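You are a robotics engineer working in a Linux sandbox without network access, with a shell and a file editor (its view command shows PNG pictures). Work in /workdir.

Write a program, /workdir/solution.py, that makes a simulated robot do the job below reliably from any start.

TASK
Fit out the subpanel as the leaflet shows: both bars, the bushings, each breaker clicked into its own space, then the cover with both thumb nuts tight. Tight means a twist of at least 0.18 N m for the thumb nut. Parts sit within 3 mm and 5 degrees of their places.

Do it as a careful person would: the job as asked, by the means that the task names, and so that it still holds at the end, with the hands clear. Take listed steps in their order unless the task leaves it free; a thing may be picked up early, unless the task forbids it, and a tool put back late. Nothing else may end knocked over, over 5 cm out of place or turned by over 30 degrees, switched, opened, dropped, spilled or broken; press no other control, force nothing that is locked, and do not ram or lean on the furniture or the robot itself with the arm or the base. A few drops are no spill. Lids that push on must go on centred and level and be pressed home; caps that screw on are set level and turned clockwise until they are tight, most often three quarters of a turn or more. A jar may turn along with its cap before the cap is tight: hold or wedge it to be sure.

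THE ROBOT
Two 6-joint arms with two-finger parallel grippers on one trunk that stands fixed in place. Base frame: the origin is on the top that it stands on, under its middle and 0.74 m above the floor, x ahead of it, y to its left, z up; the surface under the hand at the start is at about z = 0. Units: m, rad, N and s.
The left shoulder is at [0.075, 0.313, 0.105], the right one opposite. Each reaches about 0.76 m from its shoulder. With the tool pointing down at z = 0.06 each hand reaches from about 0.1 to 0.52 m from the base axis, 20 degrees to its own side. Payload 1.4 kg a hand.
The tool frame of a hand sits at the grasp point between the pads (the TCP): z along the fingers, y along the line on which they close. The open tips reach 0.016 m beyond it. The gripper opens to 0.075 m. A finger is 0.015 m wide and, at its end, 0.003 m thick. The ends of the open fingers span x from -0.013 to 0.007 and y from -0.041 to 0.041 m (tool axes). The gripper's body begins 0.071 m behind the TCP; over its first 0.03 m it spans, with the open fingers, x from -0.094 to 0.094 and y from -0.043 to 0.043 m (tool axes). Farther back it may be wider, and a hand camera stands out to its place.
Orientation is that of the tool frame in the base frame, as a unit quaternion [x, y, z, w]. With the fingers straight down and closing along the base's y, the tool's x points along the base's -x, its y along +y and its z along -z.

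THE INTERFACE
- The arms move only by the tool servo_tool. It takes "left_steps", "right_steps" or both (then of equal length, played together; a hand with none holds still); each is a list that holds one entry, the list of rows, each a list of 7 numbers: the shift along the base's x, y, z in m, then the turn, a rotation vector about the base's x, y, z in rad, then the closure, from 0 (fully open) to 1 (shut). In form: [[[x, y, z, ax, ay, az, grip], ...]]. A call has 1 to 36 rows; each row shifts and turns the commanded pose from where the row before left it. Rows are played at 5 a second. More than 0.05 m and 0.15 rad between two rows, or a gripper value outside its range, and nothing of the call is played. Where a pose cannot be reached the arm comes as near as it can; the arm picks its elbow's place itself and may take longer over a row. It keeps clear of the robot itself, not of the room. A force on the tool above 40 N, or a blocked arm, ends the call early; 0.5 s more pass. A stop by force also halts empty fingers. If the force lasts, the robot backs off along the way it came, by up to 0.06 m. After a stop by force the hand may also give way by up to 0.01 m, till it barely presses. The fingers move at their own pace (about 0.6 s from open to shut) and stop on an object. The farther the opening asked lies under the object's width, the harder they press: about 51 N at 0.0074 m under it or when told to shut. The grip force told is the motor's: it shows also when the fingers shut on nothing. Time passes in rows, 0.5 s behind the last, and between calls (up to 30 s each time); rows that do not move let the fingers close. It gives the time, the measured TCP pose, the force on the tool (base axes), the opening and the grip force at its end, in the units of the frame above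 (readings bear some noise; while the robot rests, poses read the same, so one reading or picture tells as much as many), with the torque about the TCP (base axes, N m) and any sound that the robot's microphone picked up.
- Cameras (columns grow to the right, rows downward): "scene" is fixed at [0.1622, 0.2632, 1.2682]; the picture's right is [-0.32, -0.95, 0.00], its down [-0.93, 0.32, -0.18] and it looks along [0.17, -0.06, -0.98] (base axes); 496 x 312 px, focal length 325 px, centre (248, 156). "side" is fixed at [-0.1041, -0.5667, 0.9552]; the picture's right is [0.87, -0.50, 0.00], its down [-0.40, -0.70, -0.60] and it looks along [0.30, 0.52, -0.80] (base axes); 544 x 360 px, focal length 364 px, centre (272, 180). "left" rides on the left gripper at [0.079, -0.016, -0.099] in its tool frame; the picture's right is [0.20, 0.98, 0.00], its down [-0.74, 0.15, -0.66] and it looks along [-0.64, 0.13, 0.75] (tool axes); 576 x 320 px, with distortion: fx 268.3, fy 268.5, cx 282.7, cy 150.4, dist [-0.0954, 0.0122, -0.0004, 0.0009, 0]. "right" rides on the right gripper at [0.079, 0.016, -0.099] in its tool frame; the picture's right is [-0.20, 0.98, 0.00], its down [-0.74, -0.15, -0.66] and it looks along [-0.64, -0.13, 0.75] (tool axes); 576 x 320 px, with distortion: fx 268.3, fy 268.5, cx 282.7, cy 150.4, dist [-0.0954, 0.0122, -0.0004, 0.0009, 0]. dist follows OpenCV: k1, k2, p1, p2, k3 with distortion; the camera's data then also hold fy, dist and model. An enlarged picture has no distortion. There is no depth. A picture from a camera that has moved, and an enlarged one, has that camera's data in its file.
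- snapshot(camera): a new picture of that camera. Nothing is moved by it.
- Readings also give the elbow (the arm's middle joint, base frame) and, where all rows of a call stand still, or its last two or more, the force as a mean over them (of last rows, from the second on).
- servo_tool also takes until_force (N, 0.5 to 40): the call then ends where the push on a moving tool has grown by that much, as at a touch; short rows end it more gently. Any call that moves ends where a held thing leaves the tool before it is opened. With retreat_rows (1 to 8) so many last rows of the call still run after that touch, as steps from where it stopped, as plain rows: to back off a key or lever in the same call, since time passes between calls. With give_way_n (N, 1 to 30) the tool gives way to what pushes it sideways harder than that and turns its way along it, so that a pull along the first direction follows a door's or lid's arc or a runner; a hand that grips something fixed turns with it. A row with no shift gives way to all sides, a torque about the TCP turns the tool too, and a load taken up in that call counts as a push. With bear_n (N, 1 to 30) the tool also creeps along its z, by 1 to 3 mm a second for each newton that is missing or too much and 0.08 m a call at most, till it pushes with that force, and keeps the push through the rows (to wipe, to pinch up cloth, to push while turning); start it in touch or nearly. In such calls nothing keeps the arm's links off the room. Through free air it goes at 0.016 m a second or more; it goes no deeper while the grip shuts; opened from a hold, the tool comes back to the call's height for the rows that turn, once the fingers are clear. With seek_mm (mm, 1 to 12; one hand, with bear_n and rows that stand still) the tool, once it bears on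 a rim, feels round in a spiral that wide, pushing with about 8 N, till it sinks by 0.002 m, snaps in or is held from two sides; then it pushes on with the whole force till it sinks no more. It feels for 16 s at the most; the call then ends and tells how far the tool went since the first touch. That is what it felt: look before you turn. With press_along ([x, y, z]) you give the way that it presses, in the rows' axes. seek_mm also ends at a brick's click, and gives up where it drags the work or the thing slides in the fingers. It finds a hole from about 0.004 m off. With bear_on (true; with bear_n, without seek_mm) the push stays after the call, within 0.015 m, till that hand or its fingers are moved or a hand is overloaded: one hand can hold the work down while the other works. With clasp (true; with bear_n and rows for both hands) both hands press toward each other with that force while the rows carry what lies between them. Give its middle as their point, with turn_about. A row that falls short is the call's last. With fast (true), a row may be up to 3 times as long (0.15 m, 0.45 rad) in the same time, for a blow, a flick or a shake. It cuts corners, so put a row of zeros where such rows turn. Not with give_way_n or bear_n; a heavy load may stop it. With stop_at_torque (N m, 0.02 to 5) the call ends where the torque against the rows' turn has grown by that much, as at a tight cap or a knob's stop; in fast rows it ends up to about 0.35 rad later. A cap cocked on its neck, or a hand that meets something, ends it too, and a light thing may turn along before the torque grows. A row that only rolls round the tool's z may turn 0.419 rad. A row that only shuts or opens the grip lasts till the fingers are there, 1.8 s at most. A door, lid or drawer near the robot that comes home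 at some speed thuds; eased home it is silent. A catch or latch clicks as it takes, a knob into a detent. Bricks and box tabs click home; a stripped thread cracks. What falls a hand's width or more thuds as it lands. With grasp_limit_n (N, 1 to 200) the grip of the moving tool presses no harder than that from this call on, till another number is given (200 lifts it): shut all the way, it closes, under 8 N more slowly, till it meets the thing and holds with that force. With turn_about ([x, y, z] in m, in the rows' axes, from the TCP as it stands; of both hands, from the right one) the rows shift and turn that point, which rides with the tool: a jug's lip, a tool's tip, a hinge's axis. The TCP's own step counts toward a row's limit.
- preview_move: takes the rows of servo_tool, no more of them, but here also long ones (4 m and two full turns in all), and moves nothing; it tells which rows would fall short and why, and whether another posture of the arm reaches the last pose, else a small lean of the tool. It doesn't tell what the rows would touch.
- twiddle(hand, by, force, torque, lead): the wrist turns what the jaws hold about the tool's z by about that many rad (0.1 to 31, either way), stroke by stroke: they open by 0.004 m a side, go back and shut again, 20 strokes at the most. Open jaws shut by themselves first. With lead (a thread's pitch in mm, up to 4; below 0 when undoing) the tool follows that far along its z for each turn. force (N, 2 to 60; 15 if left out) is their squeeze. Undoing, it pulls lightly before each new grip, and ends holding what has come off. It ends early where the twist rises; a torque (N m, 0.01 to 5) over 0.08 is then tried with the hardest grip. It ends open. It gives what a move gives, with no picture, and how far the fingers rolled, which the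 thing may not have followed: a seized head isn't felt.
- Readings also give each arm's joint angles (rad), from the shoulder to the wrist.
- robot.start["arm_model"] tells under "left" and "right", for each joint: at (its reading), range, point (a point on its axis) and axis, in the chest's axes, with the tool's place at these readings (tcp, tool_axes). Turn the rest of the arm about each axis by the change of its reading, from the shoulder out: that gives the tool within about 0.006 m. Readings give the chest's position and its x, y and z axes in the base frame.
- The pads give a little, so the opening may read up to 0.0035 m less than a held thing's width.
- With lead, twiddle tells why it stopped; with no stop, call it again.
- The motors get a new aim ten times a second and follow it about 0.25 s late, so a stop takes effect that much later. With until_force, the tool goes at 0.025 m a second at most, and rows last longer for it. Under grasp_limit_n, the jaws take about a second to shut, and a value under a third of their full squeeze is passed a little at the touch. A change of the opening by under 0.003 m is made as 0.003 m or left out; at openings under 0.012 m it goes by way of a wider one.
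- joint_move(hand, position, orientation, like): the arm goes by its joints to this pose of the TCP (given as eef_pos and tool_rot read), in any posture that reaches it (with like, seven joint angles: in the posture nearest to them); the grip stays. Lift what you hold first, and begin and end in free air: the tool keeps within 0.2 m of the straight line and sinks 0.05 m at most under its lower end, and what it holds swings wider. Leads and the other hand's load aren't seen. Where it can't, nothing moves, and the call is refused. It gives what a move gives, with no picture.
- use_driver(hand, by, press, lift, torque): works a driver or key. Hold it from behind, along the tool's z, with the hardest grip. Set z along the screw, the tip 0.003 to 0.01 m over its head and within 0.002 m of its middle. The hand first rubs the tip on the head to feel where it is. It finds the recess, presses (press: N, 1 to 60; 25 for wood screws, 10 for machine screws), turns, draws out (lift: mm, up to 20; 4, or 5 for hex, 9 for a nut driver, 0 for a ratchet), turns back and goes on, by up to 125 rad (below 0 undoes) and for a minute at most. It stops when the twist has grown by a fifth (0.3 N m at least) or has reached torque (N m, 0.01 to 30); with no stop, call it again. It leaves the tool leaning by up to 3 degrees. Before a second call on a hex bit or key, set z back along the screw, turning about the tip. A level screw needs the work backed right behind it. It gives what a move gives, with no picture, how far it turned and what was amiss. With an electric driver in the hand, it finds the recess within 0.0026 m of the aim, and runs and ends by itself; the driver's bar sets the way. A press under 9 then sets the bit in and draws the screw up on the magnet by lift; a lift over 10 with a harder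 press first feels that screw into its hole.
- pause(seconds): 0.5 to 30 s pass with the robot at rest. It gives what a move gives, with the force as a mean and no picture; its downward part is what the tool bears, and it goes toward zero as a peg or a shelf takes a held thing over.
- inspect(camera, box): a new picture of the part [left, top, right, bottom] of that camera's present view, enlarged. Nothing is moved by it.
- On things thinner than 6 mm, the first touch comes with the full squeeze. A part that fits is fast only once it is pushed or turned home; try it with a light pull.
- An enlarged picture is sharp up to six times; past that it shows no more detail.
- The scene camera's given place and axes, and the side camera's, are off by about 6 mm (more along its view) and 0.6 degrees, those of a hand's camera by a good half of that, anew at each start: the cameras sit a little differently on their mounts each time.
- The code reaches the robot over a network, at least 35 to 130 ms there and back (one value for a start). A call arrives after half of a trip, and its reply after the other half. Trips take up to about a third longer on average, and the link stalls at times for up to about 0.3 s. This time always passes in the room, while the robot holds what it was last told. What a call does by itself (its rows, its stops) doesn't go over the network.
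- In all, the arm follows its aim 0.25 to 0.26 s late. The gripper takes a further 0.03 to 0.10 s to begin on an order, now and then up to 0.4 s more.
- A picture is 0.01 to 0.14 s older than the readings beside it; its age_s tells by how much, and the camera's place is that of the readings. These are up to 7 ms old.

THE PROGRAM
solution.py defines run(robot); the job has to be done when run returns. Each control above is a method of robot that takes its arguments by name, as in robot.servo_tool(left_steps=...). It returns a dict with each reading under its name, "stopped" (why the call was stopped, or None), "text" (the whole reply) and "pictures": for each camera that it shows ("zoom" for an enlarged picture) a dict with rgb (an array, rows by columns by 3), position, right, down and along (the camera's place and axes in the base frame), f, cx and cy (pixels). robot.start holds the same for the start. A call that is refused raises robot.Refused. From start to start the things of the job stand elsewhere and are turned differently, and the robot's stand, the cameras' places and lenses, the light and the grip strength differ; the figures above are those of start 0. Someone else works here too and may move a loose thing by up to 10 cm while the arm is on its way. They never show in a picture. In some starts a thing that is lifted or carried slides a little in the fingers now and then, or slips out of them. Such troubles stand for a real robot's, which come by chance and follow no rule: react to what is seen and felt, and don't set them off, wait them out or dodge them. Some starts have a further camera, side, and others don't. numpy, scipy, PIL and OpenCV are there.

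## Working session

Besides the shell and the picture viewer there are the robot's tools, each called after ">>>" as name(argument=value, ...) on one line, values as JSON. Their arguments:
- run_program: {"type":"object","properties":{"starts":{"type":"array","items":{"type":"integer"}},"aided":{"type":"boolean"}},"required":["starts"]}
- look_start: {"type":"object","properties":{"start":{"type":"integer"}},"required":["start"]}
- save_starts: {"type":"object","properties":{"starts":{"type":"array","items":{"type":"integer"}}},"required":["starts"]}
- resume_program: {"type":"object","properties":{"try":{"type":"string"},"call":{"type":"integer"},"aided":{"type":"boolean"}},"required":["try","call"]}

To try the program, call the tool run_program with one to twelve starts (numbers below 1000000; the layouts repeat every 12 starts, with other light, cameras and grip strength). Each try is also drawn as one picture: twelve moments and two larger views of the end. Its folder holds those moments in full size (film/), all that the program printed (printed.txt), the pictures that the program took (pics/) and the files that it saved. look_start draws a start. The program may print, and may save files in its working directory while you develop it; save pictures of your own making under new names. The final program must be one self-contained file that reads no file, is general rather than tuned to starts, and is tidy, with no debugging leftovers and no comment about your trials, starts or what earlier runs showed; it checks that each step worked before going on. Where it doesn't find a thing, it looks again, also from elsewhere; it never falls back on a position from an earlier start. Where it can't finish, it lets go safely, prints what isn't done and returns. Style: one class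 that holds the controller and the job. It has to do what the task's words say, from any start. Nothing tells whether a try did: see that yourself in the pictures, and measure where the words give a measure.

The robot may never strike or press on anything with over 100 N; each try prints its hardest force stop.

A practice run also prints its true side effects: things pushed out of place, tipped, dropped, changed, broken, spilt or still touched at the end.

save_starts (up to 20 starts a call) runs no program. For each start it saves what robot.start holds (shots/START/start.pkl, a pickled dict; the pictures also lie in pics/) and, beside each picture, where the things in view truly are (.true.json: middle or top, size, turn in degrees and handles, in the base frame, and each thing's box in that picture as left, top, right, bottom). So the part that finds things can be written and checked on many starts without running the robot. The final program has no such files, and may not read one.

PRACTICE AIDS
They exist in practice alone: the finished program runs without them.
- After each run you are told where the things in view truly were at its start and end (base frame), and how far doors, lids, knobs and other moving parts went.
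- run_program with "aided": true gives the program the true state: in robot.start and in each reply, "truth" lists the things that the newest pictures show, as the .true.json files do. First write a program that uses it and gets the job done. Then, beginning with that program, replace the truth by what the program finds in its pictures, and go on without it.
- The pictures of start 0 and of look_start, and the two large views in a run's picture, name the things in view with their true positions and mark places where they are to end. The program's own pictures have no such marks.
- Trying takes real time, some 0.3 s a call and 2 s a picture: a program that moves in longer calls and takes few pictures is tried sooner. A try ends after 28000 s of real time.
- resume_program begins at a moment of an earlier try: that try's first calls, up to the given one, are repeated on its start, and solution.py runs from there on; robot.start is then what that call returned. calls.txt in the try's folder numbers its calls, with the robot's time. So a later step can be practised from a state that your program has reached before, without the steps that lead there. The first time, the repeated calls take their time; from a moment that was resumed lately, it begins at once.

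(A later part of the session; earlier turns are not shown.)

```bash
cd /workdir; cat src/g_move.py
```

```text
    # ------------------------------------------------------------ room to move

    def other(self, a):
        return self.arms[a is self.arms[0]]

    def obstacles(self, skip=None):
        return ([(t.kind.shape, self.place_of(t), BYSTANDERS.get(t.kind.name, 0)) for t in self.things
                 if t is not skip and (t.parent is None or t.parent is self.box)]
                + [(FOOT, pose([*a.base, 0]), 0) for a in self.arms])

    def over_slats(self, points):
        i, j = np.moveaxis(np.rint((points[..., :2] - TABLE_CORNER) / CELL).astype(int).clip(0, np.array(TABLE_CELLS) - 1), -1, 0)
        return np.hypot(self.to_slats[i, j], np.maximum(points[..., 2] - 0.012, 0))

    def room(self, a, postures, gap, skip=None, beside=None, most=0.025):
        """For postures of an arm, the least room that is left round it, and the height of its lowest point.

        The thing named by skip is left out, whether it lies or is held; beside is the other arm's posture.
        """
        frames, b = links(a.base, postures), self.other(a)
        local, needs = hand_points(a.name, gap)
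        points, bodies, stout = apply(frames[6], local), capsules(frames), np.zeros(len(needs))
        if a.held and a.held is not skip:
            skin = apply(a.held.T, a.held.kind.skin)
            points = np.concatenate([points, apply(frames[6], skin)], 1)
            needs, stout = np.r_[needs, 0.02 * norm(skin, axis=1)], np.r_[stout, 0.1 * norm(skin, axis=1)]
        lowest, own = points[..., 2].min(1), (from_capsules(points, bodies[:3]) - stout).min(1)
        balls = [(p + t * (q - p), radius + 0.008) for p, q, radius in bodies[3:] for t in (0.33, 0.67, 1)]
        points = np.concatenate([points, np.stack([p for p, _ in balls], 1)], 1)
        needs = np.r_[needs, [radius for _, radius in balls]]
        theirs = links(b.base, self.posture(b) if beside is None else beside)
        theirs = POLE + capsules(theirs) + [(theirs[5][:3, 3], theirs[6][:3, 3], 0.11)]
        around = np.minimum(from_capsules(points, theirs) - 0.005 - needs, 3 * (points[..., 2] - needs))
        if skip is None or skip.kind.name != "cover":
            around = np.minimum(around, self.over_slats(points) - needs)
        return np.min([own, around.min(1), clearance(self.obstacles(skip), points, needs, most)], 0), lowest

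    def nearest(self, a, T):
        """The posture that brings the tool to a place, leaning from the pose as far as the joints need it."""
        offsets, q = self.x[a.slot][OFFSETS], inverse(a.base, T)[0]
        low, high = JOINT_LOW + offsets + [0.05, 0.05, 0.45, 0.05, 0.05, 0.05], upper_limits(q[2]) + offsets - 0.05
        if (q > low).all() and (q < high).all():
            return q
        return least_squares(lambda q: untwist(inv(T) @ forward(a.base, q)) * np.repeat([60, 1], 3),
                             q.clip(low + 0.01, high - 0.01), bounds=(low, high), max_nfev=30).x

    def clear_way(self, a, corners, gap):
        """Postures along straight lines between some, if they keep clear of everything and, far from the ends, high."""
        way = np.vstack([corners[0]] + [np.linspace(p, q, int(np.abs(q - p).max() / 0.025) + 2)[1:] for p, q in zip(corners, corners[1:])])
        T = forward(a.base, way)
        gone = np.r_[0, np.cumsum(norm(np.diff(T[:, :3, 3], axis=0), axis=1) + 0.05 * norm(np.diff(way, axis=0), axis=1))]
        i = np.unique(np.r_[np.searchsorted(gone, np.arange(0, gone[-1], 0.012)), len(way) - 1])
        room, lowest = self.room(a, way[i], gap)
        from_ends = np.array([gone[i], gone[-1] - gone[i]])
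        need_room = np.minimum(room[[0, -1], None] - 0.002 - 0.3 * np.maximum(room[[0, -1], None], 0) + 0.12 * from_ends, 0.015).min(0)
        need_height = np.minimum(lowest[[0, -1], None] - 0.012 + 0.45 * from_ends, 0.078).min(0)
        return way if (room >= need_room).all() and (lowest >= need_height).all() else None

    def route(self, a, goal, gap):
        """A clear way to a posture: straight, or lifted at the ends, or by way of postures higher up."""
        ends, rng = (self.posture(a), goal), np.random.default_rng(0)
        if self.room(a, goal[None], gap)[0][0] < -2 * MM:
            raise RuntimeError(f"the {a.name} arm has no room where it is to go")
        first, last = ([q] + [self.nearest(a, shifted(forward(a.base, q), dz * UP)) for dz in (0.025, 0.05, 0.08)] for q in ends)
        trials = [first[:i] + last[:j][::-1] for i, j in ((1, 1), (2, 2), (3, 3), (4, 4), (1, 3), (3, 1), (2, 4), (4, 2))]
        for share, i, j in [(share, i, j) for share in (0.4, 1) for i, j in ((3, 3), (1, 1), (4, 4), (1, 4), (4, 1))]:
            raised = [q + share * (np.r_[q[0], RAISED, 0, q[5]] - q) for q in (first[i - 1], last[j - 1])]
            trials.append(first[:i] + raised + last[:j][::-1])
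        for _ in range(60):
            i, j = rng.integers(1, 5, 2)
            middle = (ends[0] + ends[1]) / 2
            raised = [np.r_[q[0], RAISED, 0, q[5]] + rng.normal(size=6) * [0.3, 0.3, 0.3, 0.3, 0.3, 0.5]
                      for q in (ends if rng.random() < 0.6 else [middle])]
            trials.append(first[:i] + [q.clip(JOINT_LOW + 0.17, JOINT_HIGH - 0.17) for q in raised] + last[:j][::-1])
        for corners in trials:
            way = self.clear_way(a, corners, gap)
            if way is not None:
                return way
        raise RuntimeError(f"the {a.name} arm finds no clear way")

    # ------------------------------------------------------------ moving

    def play(self, a, poses, origin=None, **options):
        """Lead the tool through poses, as its readings go. Tells why it was stopped, if it was.

        The rows start from the last reading, which makes up for how far the tool had trailed, or from an origin.
        """
        poses = [a.read if origin is None else origin, *poses]
        rows = [[*map(float, B[:3, 3] - A[:3, 3]), *map(float, rotvec(B @ inv(A))), float(np.clip(1 - a.opening / OPEN, 0, 1))]
                for A, B in zip(poses, poses[1:])]
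        for first in range(0, len(rows), 36):
            self.read(self.robot.servo_tool(**{a.name + "_steps": [rows[first:first + 36]]}, **options))
            if self.reply["stopped"]:
                break
        return self.reply["stopped"]

    def reading_for(self, a, q):
        """What the tool's pose reads when the joints truly stand at q."""
        learnt = self.x[a.slot]
        return forward(a.base, q - bend(a.base, q - bend(a.base, q, learnt), learnt))

    def travel(self, a, goal, opening=None, alone=False):
        """Go to a posture by a clear way, after the other arm has made room."""
        b = self.other(a)
        if not alone and np.abs(self.posture(b) - self.parking(b)).max() > 0.15:
            self.travel(b, self.parking(b), alone=True)
        if opening is not None and opening < a.opening - 0.003:
            self.set_fingers(a, opening)
        way = self.route(a, goal, a.gap if opening is None else opening)
        a.opening = a.opening if opening is None or a.gap < opening else opening
        T = forward(a.base, way)
        effort = np.r_[0, np.cumsum(np.max([norm(np.diff(T[:, :3, 3], axis=0), axis=1) / 0.042, norm(rotvec(T[1:] @ inv(T[:-1])), axis=1) / 0.13,
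                                            np.abs(np.diff(way, axis=0)).max(1) / 0.16], 0) + 1e-9)]
        rows = int(effort[-1]) + 5
        pace = np.minimum(np.minimum(np.arange(rows), np.arange(rows)[::-1]) * 0.3 + 0.2, 1)
        at = np.cumsum(pace) / pace.sum() * effort[-1]
        poses = [self.reading_for(a, q) for q in np.array([np.interp(at, effort, column) for column in way.T]).T]
        stopped = self.play(a, poses)
        if stopped or distance(a.read, poses[-1])[0] > 0.015:
            a.astray = not stopped
            raise RuntimeError(f"the {a.name} arm was held up on its way: {stopped}")
        if opening is not None and opening != a.opening:
            self.set_fingers(a, opening)

    def parking(self, a):
        return np.r_[np.sign(a.base[1]) * 1.9, RAISED, 0, 0]

    def reading_at(self, a, T):
        return self.reading_for(a, inverse(a.base, T @ inv(twist(self.x[a.slot][LOCAL])))[0])

    def glide(self, a, T, speed=0.06, **options):
        """Move the tool straight to a true pose nearby. Tells why it was stopped, if it was."""
        goal = self.reading_at(a, T)
        shift, angle = distance(a.read, goal)
        rows = int(max(shift / (0.2 * speed), angle / (60 * speed))) + 1
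        return self.play(a, [between(a.read, goal, (i + 1) / rows) for i in range(rows)], **options)

    def settle(self, a, T, within=0.6 * MM, tries=4, speed=0.06, **options):
        """Bring the tool to a true pose nearby, through free air, and make up for the joints' friction."""
        for _ in range(tries):
            shift, angle = distance(self.tool(a), T)
            if shift < within and angle < 0.3 + 0.5 * within / MM:
                break
            stopped = self.glide(a, T, speed, **options)
            shift, angle = distance(self.tool(a), T)
            if stopped or shift > 0.009 or angle > 3:
                a.astray = not stopped
                raise RuntimeError(f"the {a.name} hand was held up: {stopped}")

    def aim_anew(self, a):
        """Bring an arm's command, which has run away from the arm, back to just above where it is."""
        T = self.reading_for(a, self.nearest(a, shifted(self.tool(a), 0.02 * UP)))
        a.astray = False
        self.read(self.robot.joint_move(hand=a.name, position=T[:3, 3].tolist(), like=list(self.reply[a.name + "_joint angles"]),
                                        orientation=Rotation.from_matrix(T[:3, :3]).as_quat().tolist()))

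    def set_fingers(self, a, opening, **options):
        a.opening = opening
        self.play(a, [a.read], **options)

    # ------------------------------------------------------------ planning how a thing gets to its place

    def strain(self, a, thing, places, grasps, exact=True, slack=0.0):
        """The cost of holding a thing at places by grasps; only the exact one heeds what is in the way."""
        q, margin = self.reach(a, np.array(places)[:, None] @ np.array([g.G for g in grasps]).reshape(-1, 4, 4))
        cost = np.where(margin > -0.02 * slack, 0.35 * np.exp(-np.maximum(margin, 0) / 0.15), np.inf)
        which = np.isfinite(cost)
        if exact and which.any():
            openings = np.broadcast_to([g.opening for g in grasps], cost.shape)[which]
            room = self.room(a, q[which], openings, thing, self.parking(self.other(a)), 0.012)[0]
            cost[which] += np.where(room > -MM * slack, 1.5 * np.exp(-np.maximum(room, 0) / 0.003), np.inf)
        return cost

    def reach(self, a, tools):
        """Postures for tool poses, and what the joints have to spare (rad) there and a little higher up."""
        offsets = self.x[a.slot][OFFSETS]
        q, margin = inverse(a.base, tools, offsets)
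        return q, np.minimum(margin - 0.055, inverse(a.base, shifted(tools, 0.02 * UP), offsets)[1] - 0.02)

    def first_grasps(self, thing, banned):
        """The grasps to plan with, and what it costs each arm to begin with each."""
        grasps, here = list(thing.kind.grasps), self.place_of(thing)
        if thing.parent is not None and thing.parent is not self.box:
            grasps.append(NS(**{**vars(thing.grasp), "G": inv(thing.T)}))
            return grasps, np.array([[np.inf] * (len(grasps) - 1) + [0 if a is thing.parent else np.inf] for a in self.arms])

        def costs(some):
            cost = np.array([self.strain(a, thing, [here], some)[0] for a in self.arms])
            for a, T in banned:
                cost[self.arms.index(a), [max(np.divide(distance(here @ g.G, T), (0.012, 12))) < 1 for g in some]] = np.inf
            return cost

        begin = costs(grasps)
        if (begin + [g.cost for g in grasps]).min() > 1.5:
            odd = odd_grasps(thing.kind, here, lambda tools: np.any([self.reach(a, tools)[1] > 0 for a in self.arms], 0))
            cost = costs(odd)
            best = np.argsort(cost.min(0) + [g.cost for g in odd])[:8]
            grasps, begin = grasps + [odd[i] for i in best], np.c_[begin, cost[:, best]]
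        return grasps, begin

    def free_spots(self, thing):
        """Spots on the table where a thing could be put down, with the cost of each."""
        radius = norm((thing.kind.shape.corners - thing.kind.shape.centre)[:, :2], axis=1).max()
        spots = grid(600, 20) + [0, self.box.T[1, 3], 0.01]
        spots = spots[(spots[:, 0] > 0.05) & (spots[:, 0] < 0.53)]
        obstacles = self.obstacles(thing) + [(SLAB, self.place_of(t) * [[1], [1], [0], [1]] + np.diag([0, 0, 1, 0]), 0)
                                             for t in self.loose() if t is not thing and t.kind.name == "cover"]
        room = np.min([clearance(obstacles, spots[:, None], np.zeros(1), radius + 0.07), self.over_slats(spots),
                       from_capsules(spots, POLE), *[norm(spots[:, :2] - a.base, axis=1) - 0.09 for a in self.arms]], 0) - radius
        picked = []
        for i in np.argsort(norm(spots - self.box.T[:3, 3], axis=1) / 10 - room):
            if room[i] > 0.015 and all(norm(spots[i] - spots[j]) > 0.045 for j in picked):
                picked.append(i)
        return spots[picked] * [1, 1, 0], 0.8 * np.exp(-room[picked] / 0.02)

    def plan(self, thing, goals, banned=()):
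        """The next carry on the cheapest way to one of the goals: arm, grasp, where to, and whether that is the goal.

        Arms and grasps change at spots on the table. What is in the way is only worked out for the spots on that way.
        Banned are pairs of an arm and a tool pose that have failed.
        """
        k, here = thing.kind, self.place_of(thing)
        grasps, begin = self.first_grasps(thing, banned)
        own = np.array([g.cost for g in grasps]) + 1
        at_goals = np.array([[self.fitting_strain(a, thing, goal, grasps, banned) for a in self.arms] for goal in goals])
        places, stay, at_places = [], np.zeros(0), np.zeros((0, *begin.shape))
        if np.isfinite(begin.min()) and (begin + own + at_goals.min(0)).min() > 2.4:
            spots, costs = self.free_spots(thing)
            costs += 0.6 * (norm(spots - here[:3, 3], axis=1) + norm(spots - self.box.T[:3, 3], axis=1))
            lying = max(k.rests, key=lambda rest: rest[2, :3] @ here[2, :3])
            for rest in [k.rests[0]] + [lying] * (lying is not k.rests[0]):
                more = [shifted(rz(yaw) @ rest, spot) for spot in spots for yaw in range(0, 360, 15)]
                above = [i for i, g in enumerate(grasps) if (rest is lying if g.odd else self.above_table(rest @ g.G, g.opening))]
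                table = np.full((len(more), *begin.shape), np.inf)
                for n, a in enumerate(self.arms) if more else ():
                    table[:, n, above] = self.strain(a, thing, more, [grasps[i] for i in above], False) + 0.1
                places, at_places, stay = places + more, np.concatenate([at_places, table]), np.r_[stay, np.repeat(costs, 24)]
        exact, regular = np.zeros(len(places), bool), np.where([g.odd for g in grasps], np.inf, own)
        while exact.sum() < 200:
            onward, from_place = at_goals.min(0), np.full(len(places), np.inf)
            for _ in range(3 if places else 0):
                from_place = stay + 0.025 * exact.sum() * ~exact + (at_places + regular + onward).min((1, 2))
                onward = np.minimum(onward, (at_places + from_place[:, None, None]).min(0))
            total, carries = begin + own + onward, []
            cost = total.min()
            if not np.isfinite(cost):
                break
            while len(carries) < 5 and (not carries or carries[-1][2] is not None):
                n, i = np.unravel_index(total.argmin(), total.shape)
                p = None if at_goals[:, n, i].min() <= onward[n, i] else (at_places[:, n, i] + from_place).argmin()
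                carries.append((n, i, p))
                total = total if p is None else at_places[p] + regular + onward
            unsure = [p for _, _, p in carries if p is not None and not exact[p]]
            if not unsure:
                n, i, p = carries[0]
                return NS(thing=thing, arm=self.arms[n], grasp=grasps[i], final=p is None, cost=cost,
                          place=goals[at_goals[:, n, i].argmin()] if p is None else places[p])
            for p in unsure:
                exact[p] = True
                for n, a in enumerate(self.arms):
                    chosen = np.flatnonzero(np.isfinite(at_places[p, n]))
                    at_places[p, n, chosen] = self.strain(a, thing, [places[p]], [grasps[i] for i in chosen])[0]
        return None

    @staticmethod
    def above_table(T, opening):
        points, needs = hand_points("left", opening)
        return (points @ T[2, :3] + T[2, 3] > needs).all()

    def fitting_strain(self, a, thing, goal, grasps, banned):
        """The cost of holding a thing in its place, or as near to it as the fingers can go."""
        cost = np.array([g.fitting for g in grasps])
        which = np.flatnonzero(np.isfinite(cost))
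        short = np.array([self.held_short(thing.kind, grasps[i]) for i in which])
        raised = [NS(G=shifted(grasps[i].G, height * UP), opening=grasps[i].opening) for i, height in zip(which, short)]
        cost[which] += self.strain(a, thing, [goal], raised)[0] + 40 * short
        for b, T in banned:
            cost[which[[b is a and max(np.divide(distance(goal @ g.G, T), (0.012, 8))) < 1 for g in raised]]] = np.inf
        return cost

    @staticmethod
    def held_short(k, grasp):
        """How far above its seat a thing has to be let go, so that the fingers stay off the box's rim."""
        if k.name != "bushing" or grasp.axis != 0:
            return 0.0
        tips = apply(grasp.G, finger_points(0.032, 2 * MM))
        return (RIM + 3 - NOTCH_SEAT) * MM - tips[np.abs(tips[:, 1]) < 0.008, 2].min()
```

```bash
cd /workdir; cat src/h_job.py
```

```text
    # ------------------------------------------------------------ getting to know the room

    def look(self, source, first=()):
        v = self.picture(source)
        self.check(v, first)
        if source is self.scene or self.lacking(STOCK):
            self.search(v)
        return v

    def lacking(self, names):
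        """Whether a thing was lost from its place, or one of these kinds is still to be found."""
        return any(t.lost for t in self.things) or any(self.missing(name) for name in names if name != "carton")

    def survey(self, names):
        """Look over the table from above until these kinds are found, with the arms out of the way if need be."""
        for swing in (None, 1.9, 0.6, 2.45, -0.3):
            for a in self.arms if swing is not None else ():
                if not a.held:
                    self.travel(a, np.r_[np.sign(a.base[1]) * swing, RAISED, 0, 0], alone=True)
            self.look(self.scene)
            if not self.lacking(names):
                break

    def viewpoints(self, a, point):
        """Postures with plenty of room, from which a hand's camera sees a point well."""
        azimuth, rng = np.arctan2(*(point[:2] - a.base)[::-1]), np.random.default_rng(1)
        Q = rng.uniform([azimuth - 0.9, -0.5, 0.9, 0.2, -0.8, -1.9], [azimuth + 0.9, 0.9, 2.2, 1.36, 0.8, 1.9], (30000, 6))
        x, y, z = apply(inv(forward(a.base, Q) @ a.lens), point[None])[:, 0].T
        Q = Q[(z > 0.2) & (z < 0.38) & (np.abs(x / z) < 0.35) & (np.abs(y / z + 0.15) < 0.15) & (np.abs(Q[:, 0]) < 2.4)][:200]
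        if not len(Q):
            return Q
        room, lowest = self.room(a, Q, OPEN, beside=self.parking(self.other(a)), most=0.05)
        return Q[(room > 0.04) & (lowest > 0.12)]

    def calibrate(self, a, count):
        """Look at the box from very different postures, to learn where the hand and its camera truly are."""
        Q, used = self.viewpoints(a, apply(self.box.T, self.box.kind.shape.centre)), []
        for n in range(count):
            far = np.min([norm((Q - q) * [1, 1.5, 1.5, 1.5, 1.5, 0.7], axis=1) for q in used], 0) if used else np.zeros(len(Q))
            used.append(Q[(far - 0.2 * np.abs(Q - self.posture(a)).max(1)).argmax()])
            self.travel(a, used[-1])
            self.look(a) if n > 1 else self.check(self.picture(a))

    def sweep(self, names):
        """Go over the table with the hands' cameras, from where a thing was last seen, until these kinds are found."""
        start = next((self.place_of(t)[:3, 3] for t in self.things if t.lost), self.box.T[:3, 3]) * [1, 1, 0]
        points = [p for p in grid(1600, 170) + start if -0.15 < p[0] < 0.72 and abs(p[1] - self.box.T[1, 3]) < 0.75]
        for point in sorted(points, key=lambda p: norm(p - start)):
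            a = min(self.arms, key=lambda a: abs(norm(point[:2] - a.base) - 0.38) + 0.1 * (norm(a.q - self.parking(a)) < 0.3))
            Q = self.viewpoints(a, point)
            if len(Q) and not a.held and any(map(self.missing, names)):
                steep = (forward(a.base, Q) @ a.lens)[:, 2, 2]
                self.travel(a, Q[(steep + 0.15 * np.abs(Q - self.posture(a)).max(1)).argmin()])
                self.look(a)

    # ------------------------------------------------------------ taking and putting down

    def hover(self, a, T, opening=None):
        self.travel(a, self.nearest(a, shifted(T, HOVER * UP)), opening)

    def rise(self, a, height=HOVER):
        self.settle(a, forward(a.base, self.nearest(a, shifted(self.tool(a), height * UP))), 5 * MM, speed=0.08)

    def corners_of(self, thing, grow=0.0):
        s = thing.kind.shape
        return apply(self.place_of(thing), s.corners + grow * np.sign(s.corners - s.centre))

    def look_down(self, a, first=()):
        """Make sure that all lies as it is known to, before the hand goes down."""
        count = len(self.x)
        self.look(a, first)
        if any(t.lost for t in self.things) or len(self.x) > count:
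            raise RuntimeError("a thing is not where it was")

    def take(self, a, thing, g):
        """Pick a thing up by a grasp."""
        k = thing.kind
        self.hover(a, thing.T @ g.G, g.opening)
        for _ in range(3):
            self.fade(thing.slot, 1, spread(1, 1, 0, 0, 0, 1.5))
            self.look_down(a, [thing])
            over = self.nearest(a, shifted(thing.T @ g.G, HOVER * UP))
            shift, angle = distance(self.tool(a), forward(a.base, over))
            if shift < 0.008 and angle < 6:
                break
            self.travel(a, over)
        if k.name != "cover":
            self.observe(self.picture(a, self.corners_of(thing, 0.004)), thing)
        T = thing.T @ g.G
        self.banned.append((a, T))
        if not np.isfinite(self.strain(a, thing, [thing.T], [g], slack=1.0)).all():
            raise RuntimeError(f"there is no room to take the {k.name} this way")
        self.settle(a, shifted(T, 0.022 * UP), 2.5 * MM, 2, 0.08)
        self.settle(a, shifted(T, 0.006 * UP), 1.5 * MM, 2, until_force=20)
        self.settle(a, T, 1.0 * MM, 2)
        self.set_fingers(a, 0.0)
        if not g.width - 0.005 < a.gap < g.opening - 0.006:
            self.let_go(a, g)
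            raise RuntimeError(f"the fingers did not close on the {k.name}")
        self.hand_over(thing, a, self.tool(a) @ inv(g.G), spread(*[0.1] * 6))
        self.loosen(thing, spread(2, 1, 2, 8, 8, 8) if g.odd else spread(1.3, 0.2, 1.6, 0.5, 0.8, 0.5))
        thing.grasp = g
        self.banned.pop()
        self.rise(a, 0.03)
        self.look_at_load(a)

    def holds(self, a):
        """Whether the fingers still have their thing between them."""
        if a.held and a.gap < a.held.grasp.width - 0.005:
            a.held.lost = True
            self.hand_over(a.held, None, self.place_of(a.held), spread(*[5] * 6))
        return a.held is not None

    def look_at_load(self, a, v=None):
        """See how the thing in a hand sits; it may have slid in the fingers."""
        thing = a.held
        if not self.holds(a):
            raise RuntimeError(f"the {thing.kind.name} has left the fingers")
        v = v or self.picture(a, self.corners_of(thing, 0.008))
        self.loosen(thing, spread(0.4, 0.05, 0.4, 0.1, 0.5, 0.1))
        H, place, s = self.sensitivity(v, thing), self.place_of(thing), thing.kind.shape
        L = np.kron(np.eye(2), self.tool(a)[:3, :3]) @ lever(apply(thing.T, s.centre) - [0, 0, 0.01])
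        still, slid = (track(v, thing.kind, place, H @ self.P @ H.T + spread(*[0.2] * 6) + L @ doubt @ L.T)
                       for doubt in (0 * SLIDE, SLIDE))
        if slid.match > still.match + 0.08 and slid.count > 0.5 * still.count:
            self.hand_over(thing, a, slid.T, spread(*[0.2] * 6))
            self.loosen(thing, spread(1.5, 0.2, 1.5, 0.5, 3, 0.5))
        return self.observe(v, thing)

    def let_go(self, a, grasp):
        self.set_fingers(a, grasp.opening)
        self.rise(a)

    def carry_to(self, a, place):
        return place @ inv(a.held.T)

    def put_down(self, a, place):
        """Set the thing in a hand down on the table."""
        thing = a.held
        self.hover(a, self.carry_to(a, place))
        self.look_down(a)
        self.look_at_load(a)
        T = self.carry_to(a, place)
        self.settle(a, shifted(T, 0.010 * UP), 2.0 * MM, 2)
        self.settle(a, shifted(T, 0.003 * UP), 1.2 * MM, 2)
        self.glide(a, shifted(T, -1.0 * MM * UP), 0.02)
        self.hand_over(thing, None, settled(thing.kind, self.place_of(thing)), spread(1.5, 1.5, 0.1, 0.1, 0.1, 2))
        self.let_go(a, thing.grasp)

    def fetch(self, name, seats):
        """Get a thing of a kind into a hand, held so that it can go into one of its seats (box frame)."""
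        for _ in range(8):
            goals, held = [self.box.T @ seat for seat in seats], [a.held for a in self.arms if a.held]
            plans = [self.plan(t, goals, self.banned) for t in held or self.loose() if t.kind.name == name]
            carry = min(filter(None, plans), key=lambda c: c.cost, default=None)
            if carry is None:
                self.banned.clear()
                raise RuntimeError(f"no way was found to fetch a {name}")
            if not held:
                self.take(carry.arm, carry.thing, carry.grasp)
            if carry.final:
                return carry.arm, inv(self.box.T) @ carry.place
            self.put_down(carry.arm, carry.place)
        raise RuntimeError(f"the {name} did not get into a fitting grasp")

    # ------------------------------------------------------------ fitting things into the box

    def held_at(self, a, seat, height, aside=(0, 0)):
        """The tool pose that holds a thing some height over its seat, and aside from it (mm)."""
        return self.box.T @ mm(*aside, height) @ seat @ inv(a.held.T)

    def misfit(self, thing, seat):
        """How far a thing is from a seat: shift (mm, box axes) and turn (degrees)."""
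        T = inv(self.box.T) @ self.place_of(thing)
        return (T[:3, 3] - seat[:3, 3]) / MM, np.degrees(rotvec(T @ inv(seat)))

    def sight(self, a):
        """See the box and the thing in the hand in one picture."""
        v = self.picture(a)
        self.observe(v, self.box)
        self.look_at_load(a, v)

    def line_up(self, a, seat, entry):
        """Bring the thing in a hand to just over where it starts to enter its seat, clear of a neighbour."""
        aside = np.array([0, -5 if a.held.kind.cap else 0])
        self.travel(a, self.nearest(a, self.held_at(a, seat, entry + 25, aside)))
        self.sight(a)
        self.settle(a, self.held_at(a, seat, entry + 7, aside / 2), 2 * MM, 2, until_force=20)
        self.settle(a, self.held_at(a, seat, entry + 3.5), 1.2 * MM, 2)

    def feel_height(self, a, error):
        """Learn from a touch that the thing in a hand is so much (mm) higher than was thought."""
        H = np.zeros((1, len(self.x)))
        H[0, a.held.slot][:3] = self.tool(a)[2, :3]
        self.loosen(a.held, spread(1, 0, 1, 0, 0, 0))
        self.sight(a)
        self.learn(H, np.array([error * MM]), H @ self.P @ H.T + (0.7 * MM) ** 2)

    def enter(self, a, seat, entry, height):
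        """Lower the thing in a hand to a height (mm) over its seat; where it catches at the entry, try a little aside."""
        for aside in NUDGES:
            self.sight(a)
            self.settle(a, self.held_at(a, seat, entry + 2.7, aside), 0.6 * MM, 4)
            for force in (8, 10):
                self.glide(a, self.held_at(a, seat, height - 1, aside), 0.015, until_force=force)
                reached = self.misfit(a.held, seat)[0][2]
                if reached < height + 2:
                    return
            if reached < entry - 6:
                return
            if a.held.kind.family in ("bar", "nut") and aside is NUDGES[0]:
                self.feel_height(a, entry - reached)
            self.settle(a, self.held_at(a, seat, entry + 3), 1.5 * MM, 3)
        raise RuntimeError(f"the {a.held.kind.name} does not go in")

    def press(self, a, force):
        """Press straight down up to a force or a snap, and ease off again. Tells whether it snapped."""
        for _ in range(12):
            stopped = self.play(a, [shifted(a.read, -2.5 * MM * UP)])
            if stopped or self.snapped or a.force[2] > force:
                break
        for _ in range(3):
            if a.force[2] > 5:
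                self.play(a, [shifted(a.read, a.force[2] / 3.2 * MM * UP)])
        return self.snapped

    def sits(self, a, thing, seat):
        """See whether a thing that was let go sits in its seat."""
        v = self.picture(a)
        self.observe(v, self.box)
        seen = self.observe(v, thing).seen
        shift, angles = self.misfit(thing, seat)
        return bool(seen) and norm(shift) < 2.2 and norm(angles[:2 if thing.kind.name == "nut" else 3]) < 3.5

    def push_home(self, a, thing, seat):
        """Press a bushing down with the tips of the shut fingers."""
        tips = pose(self.place_of(thing)[:3, 3], self.tool(a)[:3, :3]) @ mm(1, 0, -16)
        tips = shifted(tips, (26 + 6) * MM * UP)
        self.set_fingers(a, 0.0)
        self.settle(a, tips, 1.5 * MM, 3)
        self.glide(a, shifted(tips, -(7 + self.misfit(thing, seat)[0][2]) * MM * UP), 0.015, until_force=15)
        self.press(a, 15)
        self.rise(a)
        self.hand_over(thing, self.box, self.box.T @ seat, spread(0.7, 0.7, 4, 3, 3, 1))

    def install(self, a, seat):
        """Fit the thing in a hand into its seat, let go of it and check it."""
        thing, k = a.held, a.held.kind
        entry, short = ENTRY[k.family], self.held_short(k, thing.grasp) / MM
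        self.line_up(a, seat, entry)
        self.snapped = False
        self.enter(a, seat, entry, short + (k.name == "nut"))
        if not short and k.name != "nut" and not self.press(a, 38 if k.cap else 15) and k.cap:
            self.rise(a, 0.02)
            raise RuntimeError(f"the {k.name} did not click in")
        self.hand_over(thing, self.box, self.box.T @ mm(z=short / 2) @ seat, spread(0.7, 0.7, 1.5 + short / 2, 1.5, 1.5, 1))
        self.let_go(a, thing.grasp)
        done = self.sits(a, thing, seat)
        if not done and k.name == "bushing" and norm(self.misfit(thing, seat)[0][:2]) < 3:
            self.push_home(a, thing, seat)
            done = self.sits(a, thing, seat)
        if not done and not k.cap:
            self.hand_over(thing, None, self.place_of(thing), spread(*[2] * 6))
            raise RuntimeError(f"the {k.name} does not sit right")

    # ------------------------------------------------------------ screwing

    def stroke(self, nut, seat, grasp):
        """The arm that can turn a nut farthest at a time, the nut's pose in mid-stroke and half the stroke (degrees)."""
        places = seat @ rz(np.arange(0, 540, 6))
        costs = np.array([self.strain(a, nut, self.box.T @ places, [grasp])[:, 0] for a in self.arms])
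        for half in range(13, 2, -1):
            sums = np.lib.stride_tricks.sliding_window_view(costs, 2 * half + 1, axis=1).sum(2)
            if np.isfinite(sums.min()):
                n, i = np.unravel_index(sums.argmin(), sums.shape)
                return self.arms[n], places[i + half], 6 * half
        raise RuntimeError("there is no room to turn the nut")

    def roll(self, a, centre, grasp, to, step, **options):
        """Turn a grasp about a nut's axis to some angle, in steps (degrees). Tells why it was stopped, if it was."""
        now = np.degrees(rotvec(inv(self.box.T @ centre) @ self.tool(a) @ inv(grasp.G))[2])
        tools = self.box.T @ centre @ rz(np.linspace(now, to, int(abs(to - now) / step) + 2)) @ grasp.G
        origin, *poses = [self.reading_at(a, T) for T in tools]
        return self.play(a, poses, origin, **options)

    def screw(self, seat):
        """Run the nut on a post down with a light grip, and tighten it with the hardest one."""
        nut = min((t for t in self.things if t.kind.name == "nut"), key=lambda t: norm(self.misfit(t, seat)[0]))
        grasp = min(nut.kind.grasps, key=lambda g: g.fitting)
        a, centre, half = self.stroke(nut, seat, grasp)
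        self.hover(a, self.box.T @ centre @ rz(half) @ grasp.G, grasp.opening)
        self.observe(self.picture(a), self.box)
        T = self.box.T @ centre @ rz(half) @ grasp.G
        self.settle(a, shifted(T, 0.022 * UP), 1.5 * MM, 3)
        self.settle(a, shifted(T, 0.003 * UP), 1.5 * MM, 2, until_force=15)
        turned, firm, hard = 0, 0, False
        while firm < 2 and turned < 10 * 360:
            self.settle(a, T, 1.5 * MM, 2)
            self.set_fingers(a, 0.0 if hard else grasp.width - 0.004)
            if hard:
                stopped = self.roll(a, centre, grasp, max(half - 64, -half), 2, stop_at_torque=0.32 if turned < 8 * 360 else 0.24)
            else:
                stopped = self.roll(a, centre, grasp, -half, 13, stop_at_torque=0.12, fast=True)
            firm = firm + 1 if hard and stopped and "torque" in stopped else 0
            turned += 60 if hard or stopped else 2 * half
            hard = bool(stopped) or turned > 6 * 360 and not hard
            self.set_fingers(a, grasp.opening)
            self.roll(a, centre, grasp, half, 13, fast=True)
        self.hand_over(nut, self.box, self.box.T @ mm(z=1) @ seat, spread(0.5, 0.5, 3, 1, 1, 1))
        self.rise(a)
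        if firm < 2 or not self.sits(a, nut, seat):
            raise RuntimeError("the nut is not tight")

    # ------------------------------------------------------------ the job

    def recover(self):
        """Get the hands up and clear after a step has gone wrong."""
        for a in self.arms:
            if a.astray:
                self.aim_anew(a)
            if not self.holds(a) and a.opening < 0.01:
                self.set_fingers(a, 0.02)
            if self.room(a, self.posture(a)[None], a.gap)[0][0] < 0.005:
                self.glide(a, forward(a.base, self.nearest(a, shifted(self.tool(a), 0.03 * UP))))

    def persist(self, what, work, *arguments):
        """Try a piece of work until it is done. Tells whether it was."""
        self.banned = []
        for attempt in range(10):
            try:
                if attempt:
                    self.recover()
                work(*arguments)
                return True
            except (RuntimeError, np.linalg.LinAlgError, self.robot.Refused) as trouble:
                print(f"{what}: {str(trouble)[:110]}")
        return False

    def prepare(self):
        self.survey(STOCK)
        if self.box is None:
            raise RuntimeError("the box was not found")
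        near = min(self.arms, key=lambda a: abs(a.base[1] - self.box.T[1, 3]))
        self.calibrate(self.other(near), 6)
        self.calibrate(near, 8)
        self.busy = True

    def fit_out(self, name, seats):
        self.survey([name])
        if self.missing(name):
            self.sweep([name])
        self.things = [t for t in self.things if not t.lost]
        self.install(*self.fetch(name, seats))

    def withdraw(self):
        """Put down what the hands still hold, and swing the arms clear."""
        for a in self.arms:
            if a.held:
                spots, _ = self.free_spots(a.held)
                places = [shifted(rz(yaw) @ rest, spot) for rest in a.held.kind.rests for spot in spots for yaw in range(0, 360, 30)]
                held = NS(G=inv(a.held.T), opening=a.held.grasp.opening)
                self.put_down(a, places[self.strain(a, a.held, places, [held]).argmin()])
        for a in self.arms:
            self.travel(a, self.parking(a), alone=True)

    def work(self):
        tasks = [("finding the things", self.prepare)]
        for name, seats in steps():
            tasks.append((f"fitting the {name}", self.fit_out, name, seats))
            if name == "nut":
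                tasks.append(("tightening the nut", self.screw, mm(z=-THREAD) @ seats[0]))
        while tasks and self.persist(*tasks[0]):
            tasks.pop(0)
        self.persist("withdrawing", self.withdraw)
        print("Not done: " + ", ".join(task[0] for task in tasks) if tasks else "The subpanel is fitted out.")


ENTRY = {"bar": 10, "bushing": RIM - NOTCH_SEAT, "breaker": 11, "cover": POST_TOP - RIM, "nut": POST_TOP - RIM - 2 - THREAD}
NUDGES = [[0, 0], [0, 0], [1.2, 0], [-1.2, 0], [0, -1.2], [0, 1.2], [1.7, 1.7], [-1.7, -1.7], [1.7, -1.7], [-1.7, 1.7]]
SLIDE = spread(3, 0.1, 3, 0.3, 7, 0.3)


def steps():
    """The leaflet's steps: the kind of thing and the poses (box frame) in any of which it sits right."""
    def either_way(T):
        return [T @ rz(90), T @ rz(-90)]
    found = [("neutral bar", either_way(mm(BAR_X, BAR_Y, BAR_SEAT))), ("ground bar", either_way(mm(BAR_X, -BAR_Y, BAR_SEAT)))]
    found += [("bushing", either_way(mm(WALL_X, y, NOTCH_SEAT))) for y in NOTCHES]
    left = 4 * PITCH
    for colour in BREAKERS:
        width = PITCH * (2 if colour == "orange" else 1)
        found.append((colour + " breaker", [mm(RAIL_X, left - width / 2, RAIL_TOP)]))
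        left -= width
    return found + [("cover", [mm(z=RIM)])] + [("nut", [mm(POST_X, y, RIM + 2 + THREAD) @ rz(yaw) for yaw in range(0, 360, 45)])
                                                for y in (POST_Y, -POST_Y)]


def run(robot):
    Fitter(robot).work()
```

```bash
cd /workdir; cat dev/harness.py dev/full.py dev/x7.py dev/sm.sh dev/ov.py dev/rawlib.py dev/ed.py dev/mk.py; ls runs | tail -20; du -sh runs; df -h . | tail -1
```

```text
import pickle, time, os, traceback, json
np.set_printoptions(precision=4, suppress=True, linewidth=200)
def _f(x, n=1): return '[' + ' '.join('%.*f' % (n, v) for v in np.ravel(x)) + ']'
def _p(x): return _f(np.asarray(x)[:3] / MM) + _f(np.degrees(np.asarray(x)[3:]))
def _short(k): return ''.join(w[:2] for w in k.name.split())
class Spy:
    def __init__(s, robot): s._r = robot; s.start = robot.start; s.Refused = robot.Refused; s.calls = 0; s.truth = None; s.pics = 0
    def __getattr__(s, name):
        def call(**kw):
            s.calls += 1; r = getattr(s._r, name)(**kw); s.pics += name == 'inspect'
            if r.get('truth') is not None: s.truth = r['truth']
            return r
        return call
class _P(pickle.Pickler):
    def persistent_id(s, o): return o.name if isinstance(o, NS) and hasattr(o, 'yaws') else None
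class _U(pickle.Unpickler):
    def persistent_load(s, n): return KINDS[n]
class Dev(Fitter):
    SAVE = True
    def __init__(self, robot, state=None):
        self.out = open('log.txt', 'w'); self.t0 = time.time(); self.shown = None; self.npic = 0; spy = Spy(robot)
        if state:
            d = _U(open(state, 'rb')).load(); spy.calls = d.pop('calls'); self.__dict__.update(d); self.robot = spy; [vars(a).setdefault('astray', False) for a in self.arms]; vars(self).setdefault('refuted', [])
        else: super().__init__(spy)
    def log(self, *a):
        print('%4d %5.0f' % (self.robot.calls, self.reply.get('time_s', -1)), *a, file=self.out, flush=True)
    def mark(self, tag):
        self.flush(); d = {k: v for k, v in self.__dict__.items() if k not in ('out', 'robot', 'shown', 't0', 'npic')}
        d['reply'] = {k: v for k, v in self.reply.items() if k != 'pictures'}; d['calls'] = self.robot.calls
        _P(open('state_%d.pkl' % self.robot.calls, 'wb')).dump(d); self.log('== MARK', tag, 'real %.0f cpu %.0f pics %d' % (time.time() - self.t0, time.process_time(), self.robot.pics))
    def flush(self):
        if self.shown is not None:
            n, v, marks = self.shown; self.shown = None; sc = 1 if v.source is self.scene else 1.5
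            im = cv2.resize(v.rgb[..., ::-1], None, fx=sc, fy=sc, interpolation=cv2.INTER_CUBIC)
            cs, _ = cv2.findContours(v.blind, cv2.RETR_LIST, cv2.CHAIN_APPROX_SIMPLE); cv2.polylines(im, [(c * sc).astype(np.int32) for c in cs], True, (255, 128, 0), 1)
            for uv, col in marks:
                for u in uv: cv2.circle(im, tuple(np.round(((u + .5) * sc - .5) * 8).astype(int)), 5, col, -1, cv2.LINE_AA, 3)
            cv2.putText(im, str(n), (4, 16), 0, 0.55, (255, 0, 255), 2); os.makedirs('ov', exist_ok=True); cv2.imwrite('ov/%d.jpg' % n, im, [cv2.IMWRITE_JPEG_QUALITY, 88])
    def picture(self, source, around=None):
        self.flush(); v = super().picture(source, around); self.shown = (self.robot.calls, v, [])
        self.log('PIC', source.name, 'f %.0f' % v.f)
        if self.SAVE:
            os.makedirs('raw', exist_ok=True)
            _P(open('raw/%d.pkl' % self.robot.calls, 'wb')).dump(dict(jpg=cv2.imencode('.jpg', v.rgb, [cv2.IMWRITE_JPEG_QUALITY, 97, cv2.IMWRITE_JPEG_SAMPLING_FACTOR, cv2.IMWRITE_JPEG_SAMPLING_FACTOR_444])[1], T=v.T, f=v.f, c=v.c, blind=cv2.imencode('.png', v.blind)[1], source=source.name,
                tool=None if source is self.scene else self.tool(source), gap=getattr(source, 'gap', 0), truth=self.robot.truth,
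                things=[(t.kind, self.place_of(t), 'table' if t.parent is None else 'box' if t.parent is self.box else 'hand', (lambda H: H @ self.P @ H.T)(self.sensitivity(v, t))) for t in self.things]))
        return v
    def true_error(self, thing):
        c = apply(self.place_of(thing), thing.kind.shape.centre); tr = [t for t in self.robot.truth or [] if thing.kind.name in t['name'].replace('double ', '')]
        if not tr: return ''
        t = min(tr, key=lambda t: norm(c - t['centre'])); return 'true-err ' + _f((c - t['centre']) / MM, 0) + ' tilt %s' % t['tilt']
    def observe(self, v, thing):
        old, eye = self.place_of(thing), v.T; f = super().observe(v, thing); s = thing.kind.shape
        if f.count:
            w = NS(**{**vars(v), 'T': eye}); self.shown and self.shown[2].append((pixels(w, apply(f.T, s.edge[seen_edges(w, s, f.T, self.covering(w, thing))])), (0, 255, 0) if f.seen else (0, 0, 255)))
            j = getattr(f, 'verdict', None)
            self.log('  obs', _short(thing.kind), 'T' if thing.parent is None else 'B' if thing.parent is self.box else 'H', f.seen, 'n%d m%.2f s%.0f' % (f.count, f.match, getattr(f, 'surprise', -1)), _p(apart(s, f.T, old)), 'j%.2f sh%.2f' % (j.score, j.shown) if j else '', self.true_error(thing))
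        return f
    def play(self, a, poses, origin=None, **o):
        r0 = a.read; r = super().play(a, poses, origin, **o); pickle.dump((a.name, r0, np.array(poses[-3:]), a.read, a.force, r, o), open('moves.pkl', 'ab')); txt = self.reply['text']
        odd = [l for l in txt.split('\n') if not l.startswith(('left', 'right', 'time_s', 'chest', 'truth', 'stopped'))]
        self.log('  mv', a.name[0], len(poses), _f(self.tool(a)[:3, 3] / MM), 'miss', _p(np.r_[a.read[:3, 3] - poses[-1][:3, 3], rotvec(a.read @ inv(poses[-1]))]), 'F', _f(a.force, 0), 'gap %.1f' % (a.gap / MM), 'tz %.2f' % self.reply[a.name + '_ft_torque'][2] if 'stop_at_torque' in o else '', o or '', (r or '')[:90], ' '.join(odd)[:300])
        if not r and not o and distance(a.read, poses[-1])[0] > 0.008 and a.force[2] < 8: self.log('  TEXT', _f(a.q, 3), _f(self.reply[a.name + '_joint angles'], 3), [l[:400] for l in txt.split('\n') if not l.startswith(('left_', 'right_', 'time_s', 'chest', 'truth'))])
        return r
    def take(self, a, thing, g):
        self.log('TAKE', thing.kind.name, a.name, 'axis', g.axis, 'odd' * g.odd, 'lean %.0f' % np.degrees(np.arccos(np.clip(-(self.place_of(thing) @ g.G)[2, 2], -1, 1))), _f(self.place_of(thing)[:3, 3] / MM, 0))
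        super().take(a, thing, g); self.log('  in hand vs grasp', _p(untwist(thing.T @ g.G)))
    def put_down(self, a, place):
        self.log('PUT', _f(place[:3, 3] / MM, 0)); super().put_down(a, place)
    def where(self, thing, seat, tag=''):
        d, r = self.misfit(thing, seat); self.log('  FIT', tag, _f(d), _f(r))
    def enter(self, a, seat, entry, height):
        self.where(a.held, seat, 'lined'); super().enter(a, seat, entry, height); self.where(a.held, seat, 'entered')
    def press(self, a, force):
        r = super().press(a, force); self.log('  PRESS', r); return r
    def sits(self, a, thing, seat):
        r = super().sits(a, thing, seat); self.where(thing, seat, 'sits %s' % r); return r
    def hand_over(self, thing, parent, place, doubt):
        if parent is thing.parent and parent in self.arms: self.log('  SLID', _p(apart(thing.kind.shape, place, self.place_of(thing))))
        super().hand_over(thing, parent, place, doubt)
    def adopt(self, v, found):
        self.log('  ADOPT', found.kind.name, _f(found.T[:3, 3] / MM, 0), 'up', _f(found.T[2, :3]), 'score %.2f' % found.score); super().adopt(v, found)
    def recover(self):
        self.log('RECOVER'); super().recover()
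    def persist(self, what, work, *args):
        def logged(*a):
            try: work(*a)
            except Exception as e: self.log('!! TROUBLE', what, repr(e)[:300]); raise
        self.log('STEP', what); r = super().persist(what, logged, *args); self.mark('done ' + what if r else 'FAILED ' + what); return r
    def cal(self):
        for a in self.arms: l = self.x[a.slot]; self.log('CAL', a.name, _f(np.degrees(l[:10]), 2), _p(l[MOUNT]), 'sd', _p(np.sqrt(np.diag(self.P))[a.slot][MOUNT]))
        self.log('CAL scene', _p(self.x[self.scene.slot]), 'box', _p(untwist(self.box.T)))
def guarded(body, robot, state=None):
    F = Dev(robot, state)
    try: body(F)
    except Exception as e:
        F.log(traceback.format_exc()); print('EXC', repr(e)[:200])
    F.mark('end')
def body(F): F.work(); F.cal()
def run(robot): guarded(body,robot)
def body(F):
    for name,seats in steps()[13:]:
        if not F.persist(name,F.fit_out,name,seats): return
        if not F.persist('screw',F.screw,mm(z=-THREAD)@seats[0]): return
        F.log([(t['centre'],t['yaw'],t['tilt']) for t in F.robot.truth if 'nut' in t['name']])
    F.persist('withdraw',F.withdraw)
def run(robot): guarded(body,robot,'/workdir/runs/021_start13/state_86.pkl')
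#!/bin/bash
# summary of a run
for d in "$@"; do for f in /workdir/runs/$d*/log.txt; do echo "== $f"; grep -h "TROUBLE\|FAILED\|SLID\|MARK end\|Traceback\|sits False\|PRESS False.*breaker" $f | cut -c1-${W:-150} | head -${N:-25}; done; done
import sys,glob; sys.path.insert(0,'/workdir'); import mont,cv2
# usage: ov.py run:call,call run:call ... [cols scale]
fs=[]; rest=[]
for a in sys.argv[1:]:
    if ':' in a:
        r,cs=a.split(':'); n,s=r.split('_'); fs+=[cv2.imread(f'/workdir/runs/{int(n):03d}_start{s}/ov/{c}.jpg') for c in cs.split(',')]
    else: rest.append(float(a))
mont.mont([f for f in fs if f is not None],'/workdir/v/a.png',int(rest[0]) if rest else 2,rest[1] if len(rest)>1 else 0.8)
import sys,glob; sys.path.insert(0,'/workdir'); sys.path.insert(0,'/workdir/dev')
exec(open('/workdir/dev/core.py').read()); exec(open('/workdir/dev/harness.py').read())
import mont
def raw(path):
    d=_U(open(path,'rb')).load(); v=view(dict(rgb=cv2.imdecode(d['jpg'],1),f=d['f'],cx=d['c'][0]+.5,cy=d['c'][1]+.5),d['T']); v.blind=cv2.imdecode(d['blind'],0); v.d=NS(**d); return v
def draw(v,items,scale=1,col=(0,255,0)):
    im=cv2.resize(v.rgb[...,::-1],None,fx=scale,fy=scale,interpolation=cv2.INTER_CUBIC)
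    for s,T in items:
        for u in pixels(v,apply(T,s.edge[seen_edges(v,s,T)])): cv2.circle(im,tuple(np.round(((u+.5)*scale-.5)*8).astype(int)),5,col,-1,cv2.LINE_AA,3)
    return im
import glob
def sub(f,a,b,n=1):
    f=glob.glob(f'/workdir/src/{f}_*.py')[0] if len(f)==1 else f
    s=open(f).read(); assert s.count(a)>=1,(f,a); open(f,'w').write(s.replace(a,b,n))
def method(f,name,new):
    """replace a whole def (method or function) by name"""
    import re
    f=glob.glob(f'/workdir/src/{f}_*.py')[0]; s=open(f).read()
    m=re.search(r'^( *)def %s\(.*?(?=\n\n+(?:\1)?[^\s]|\n\n+ {0,4}(?:def |@|# ---)|\n*\Z)'%name,s,re.S|re.M); assert m,name
    open(f,'w').write(s[:m.start()]+new.strip('\n')+s[m.end():])
import sys,glob
def core(): return ''.join(open(f).read() for f in sorted(glob.glob('/workdir/src/[a-z]_*.py')))
if __name__=='__main__':
    src=core(); open('/workdir/dev/core.py','w').write(src)
    if len(sys.argv)>1:
        open('/workdir/solution.py','w').write(src+('' if sys.argv[1]=='final' else '\n\nimport sys; sys.path.insert(0,"/workdir/dev")\n'+''.join(open(f'/workdir/dev/{a}.py').read() for a in sys.argv[1:])))
011_start13
012_start13
012_start31
013_start13
013_start31
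014_start31
015_start31
016_start31
017_start31
018_start31
019_start31
020_start31
021_start13
022_start13
023_start13
024_start13
025_start13
026_start13
027_start12
027_start43
1.3G	runs
/dev/vda        252G  3.0G   79G   4% /
```

```bash
cd /workdir; for c in 856 873 974 976; do grep -B3 -A2 "^ *$c " runs/027_start12/log.txt | cut -c1-420 | head -9; echo ..; done
```

```text
 854  1006   mv r 5 [410.5 59.3 73.6] miss [6.4 1.7 2.4][0.3 -2.0 -0.2] F [5 -4 6] gap 71.4    stops so far: 2, the hardest at 43 N
 855  1006 PIC right f 488
 855  1006   obs yebr T True n122 m0.54 s18 [-1.5 -1.0 -0.9][-0.0 0.2 0.2]  true-err [-19 6 0] tilt 90
 856  1008   mv r 2 [410.8 63.9 61.0] miss [9.9 7.3 13.1][2.1 -3.1 -0.6] F [8 -5 21] gap 71.1    stops so far: 2, the hardest at 43 N
 856  1008 !! TROUBLE fitting the yellow breaker RuntimeError('the right hand was held up: None')
 856  1008 RECOVER
 858  1010   mv r 3 [413.5 63.7 112.2] miss [-1.7 -0.6 1.3][-0.1 0.3 -0.0] F [-3 -2 -2] gap 72.4    stops so far: 2, the hardest at 43 N
 867  1010 PIC scene f 1233
..
 871  1027   obs whbr T True n252 m0.75 s5 [1.0 -1.3 -0.7][0.2 0.3 -0.9] j1.84 sh1.00 true-err [-17 8 0] tilt 90
 872  1027 PIC left f 554
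 872  1027   obs yebr T True n185 m0.70 s1 [0.0 -0.1 -0.3][0.3 0.0 -0.1]  true-err [-17 6 0] tilt 90
 873  1028   mv l 2 [405.8 62.2 70.9] miss [0.1 -1.6 16.5][-2.4 -0.1 0.2] F [-0 9 35] gap 68.7    stops so far: 2, the hardest at 43 N
 873  1028 !! TROUBLE fitting the yellow breaker RuntimeError('the left hand was held up: None')
 873  1028 RECOVER
 883  1029 PIC scene f 1233
 883  1029   obs bo T True n1183 m0.77 s0 [-0.1 0.1 0.4][-0.0 -0.0 -0.0]  
..
 972  1114   obs whbr T True n355 m0.79 s1 [0.4 0.5 -0.6][-0.1 0.1 0.3] j1.89 sh1.00 true-err [-15 6 0] tilt 90
 973  1114 PIC right f 573
 973  1114   obs yebr T True n253 m0.79 s1 [0.2 0.7 -0.3][0.3 -0.2 -0.0]  true-err [-15 6 -0] tilt 90
 974  1115   mv r 2 [395.9 4.0 65.5] miss [-3.6 -0.5 15.2][1.6 1.0 -0.2] F [0 -12 26] gap 55.4    stops so far: 5, the hardest at 52 N
 974  1115 !! TROUBLE fitting the yellow breaker RuntimeError('the right hand was held up: None')
 974  1115 == MARK FAILED fitting the yellow breaker real 1037 cpu 167 pics 460
 974  1115 STEP withdrawing
 975  1117   mv l 5 [-28.3 558.1 259.5] miss [0.2 -0.9 1.0][0.1 -0.2 -0.1] F [-2 2 2] gap 68.3    stops so far: 5, the hardest at 52 N
 976  1124   mv r 34 [-23.2 -556.0 240.3] miss [5.6 2.7 -18.3][1.7 0.5 1.3] F [0 0 -1] gap 55.4    stops so far: 5, the hardest at 52 N
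..
 974  1115 == MARK FAILED fitting the yellow breaker real 1037 cpu 167 pics 460
 974  1115 STEP withdrawing
 975  1117   mv l 5 [-28.3 558.1 259.5] miss [0.2 -0.9 1.0][0.1 -0.2 -0.1] F [-2 2 2] gap 68.3    stops so far: 5, the hardest at 52 N
 976  1124   mv r 34 [-23.2 -556.0 240.3] miss [5.6 2.7 -18.3][1.7 0.5 1.3] F [0 0 -1] gap 55.4    stops so far: 5, the hardest at 52 N
 976  1124   TEXT [-1.886 -0.225 1.579 1.217 0.021 -0.007] [-1.885 -0.225 0.000 1.580 1.216 1.592 -0.007] ["right joints allow a turn about the tool's z of: [2.094, -2.094]", 'stops so far: 5, the hardest at 52 N']
 976  1124 !! TROUBLE withdrawing RuntimeError('the right arm was held up on its way: None')
 976  1124 RECOVER
 978  1127   mv l 5 [-28.4 558.9 259.2] miss [0.2 -0.1 0.6][-0.2 -0.2 0.0] F [0 -1 -1] gap 68.3    stops so far: 5, the hardest at 52 N
 979  1128   mv r 5 [-29.0 -556.9 258.0] miss [-0.4 2.2 -0.8][1.0 0.1 0.0] F [-0 -1 2] gap 55.4    stops so far: 5, the hardest at 52 N
..
```

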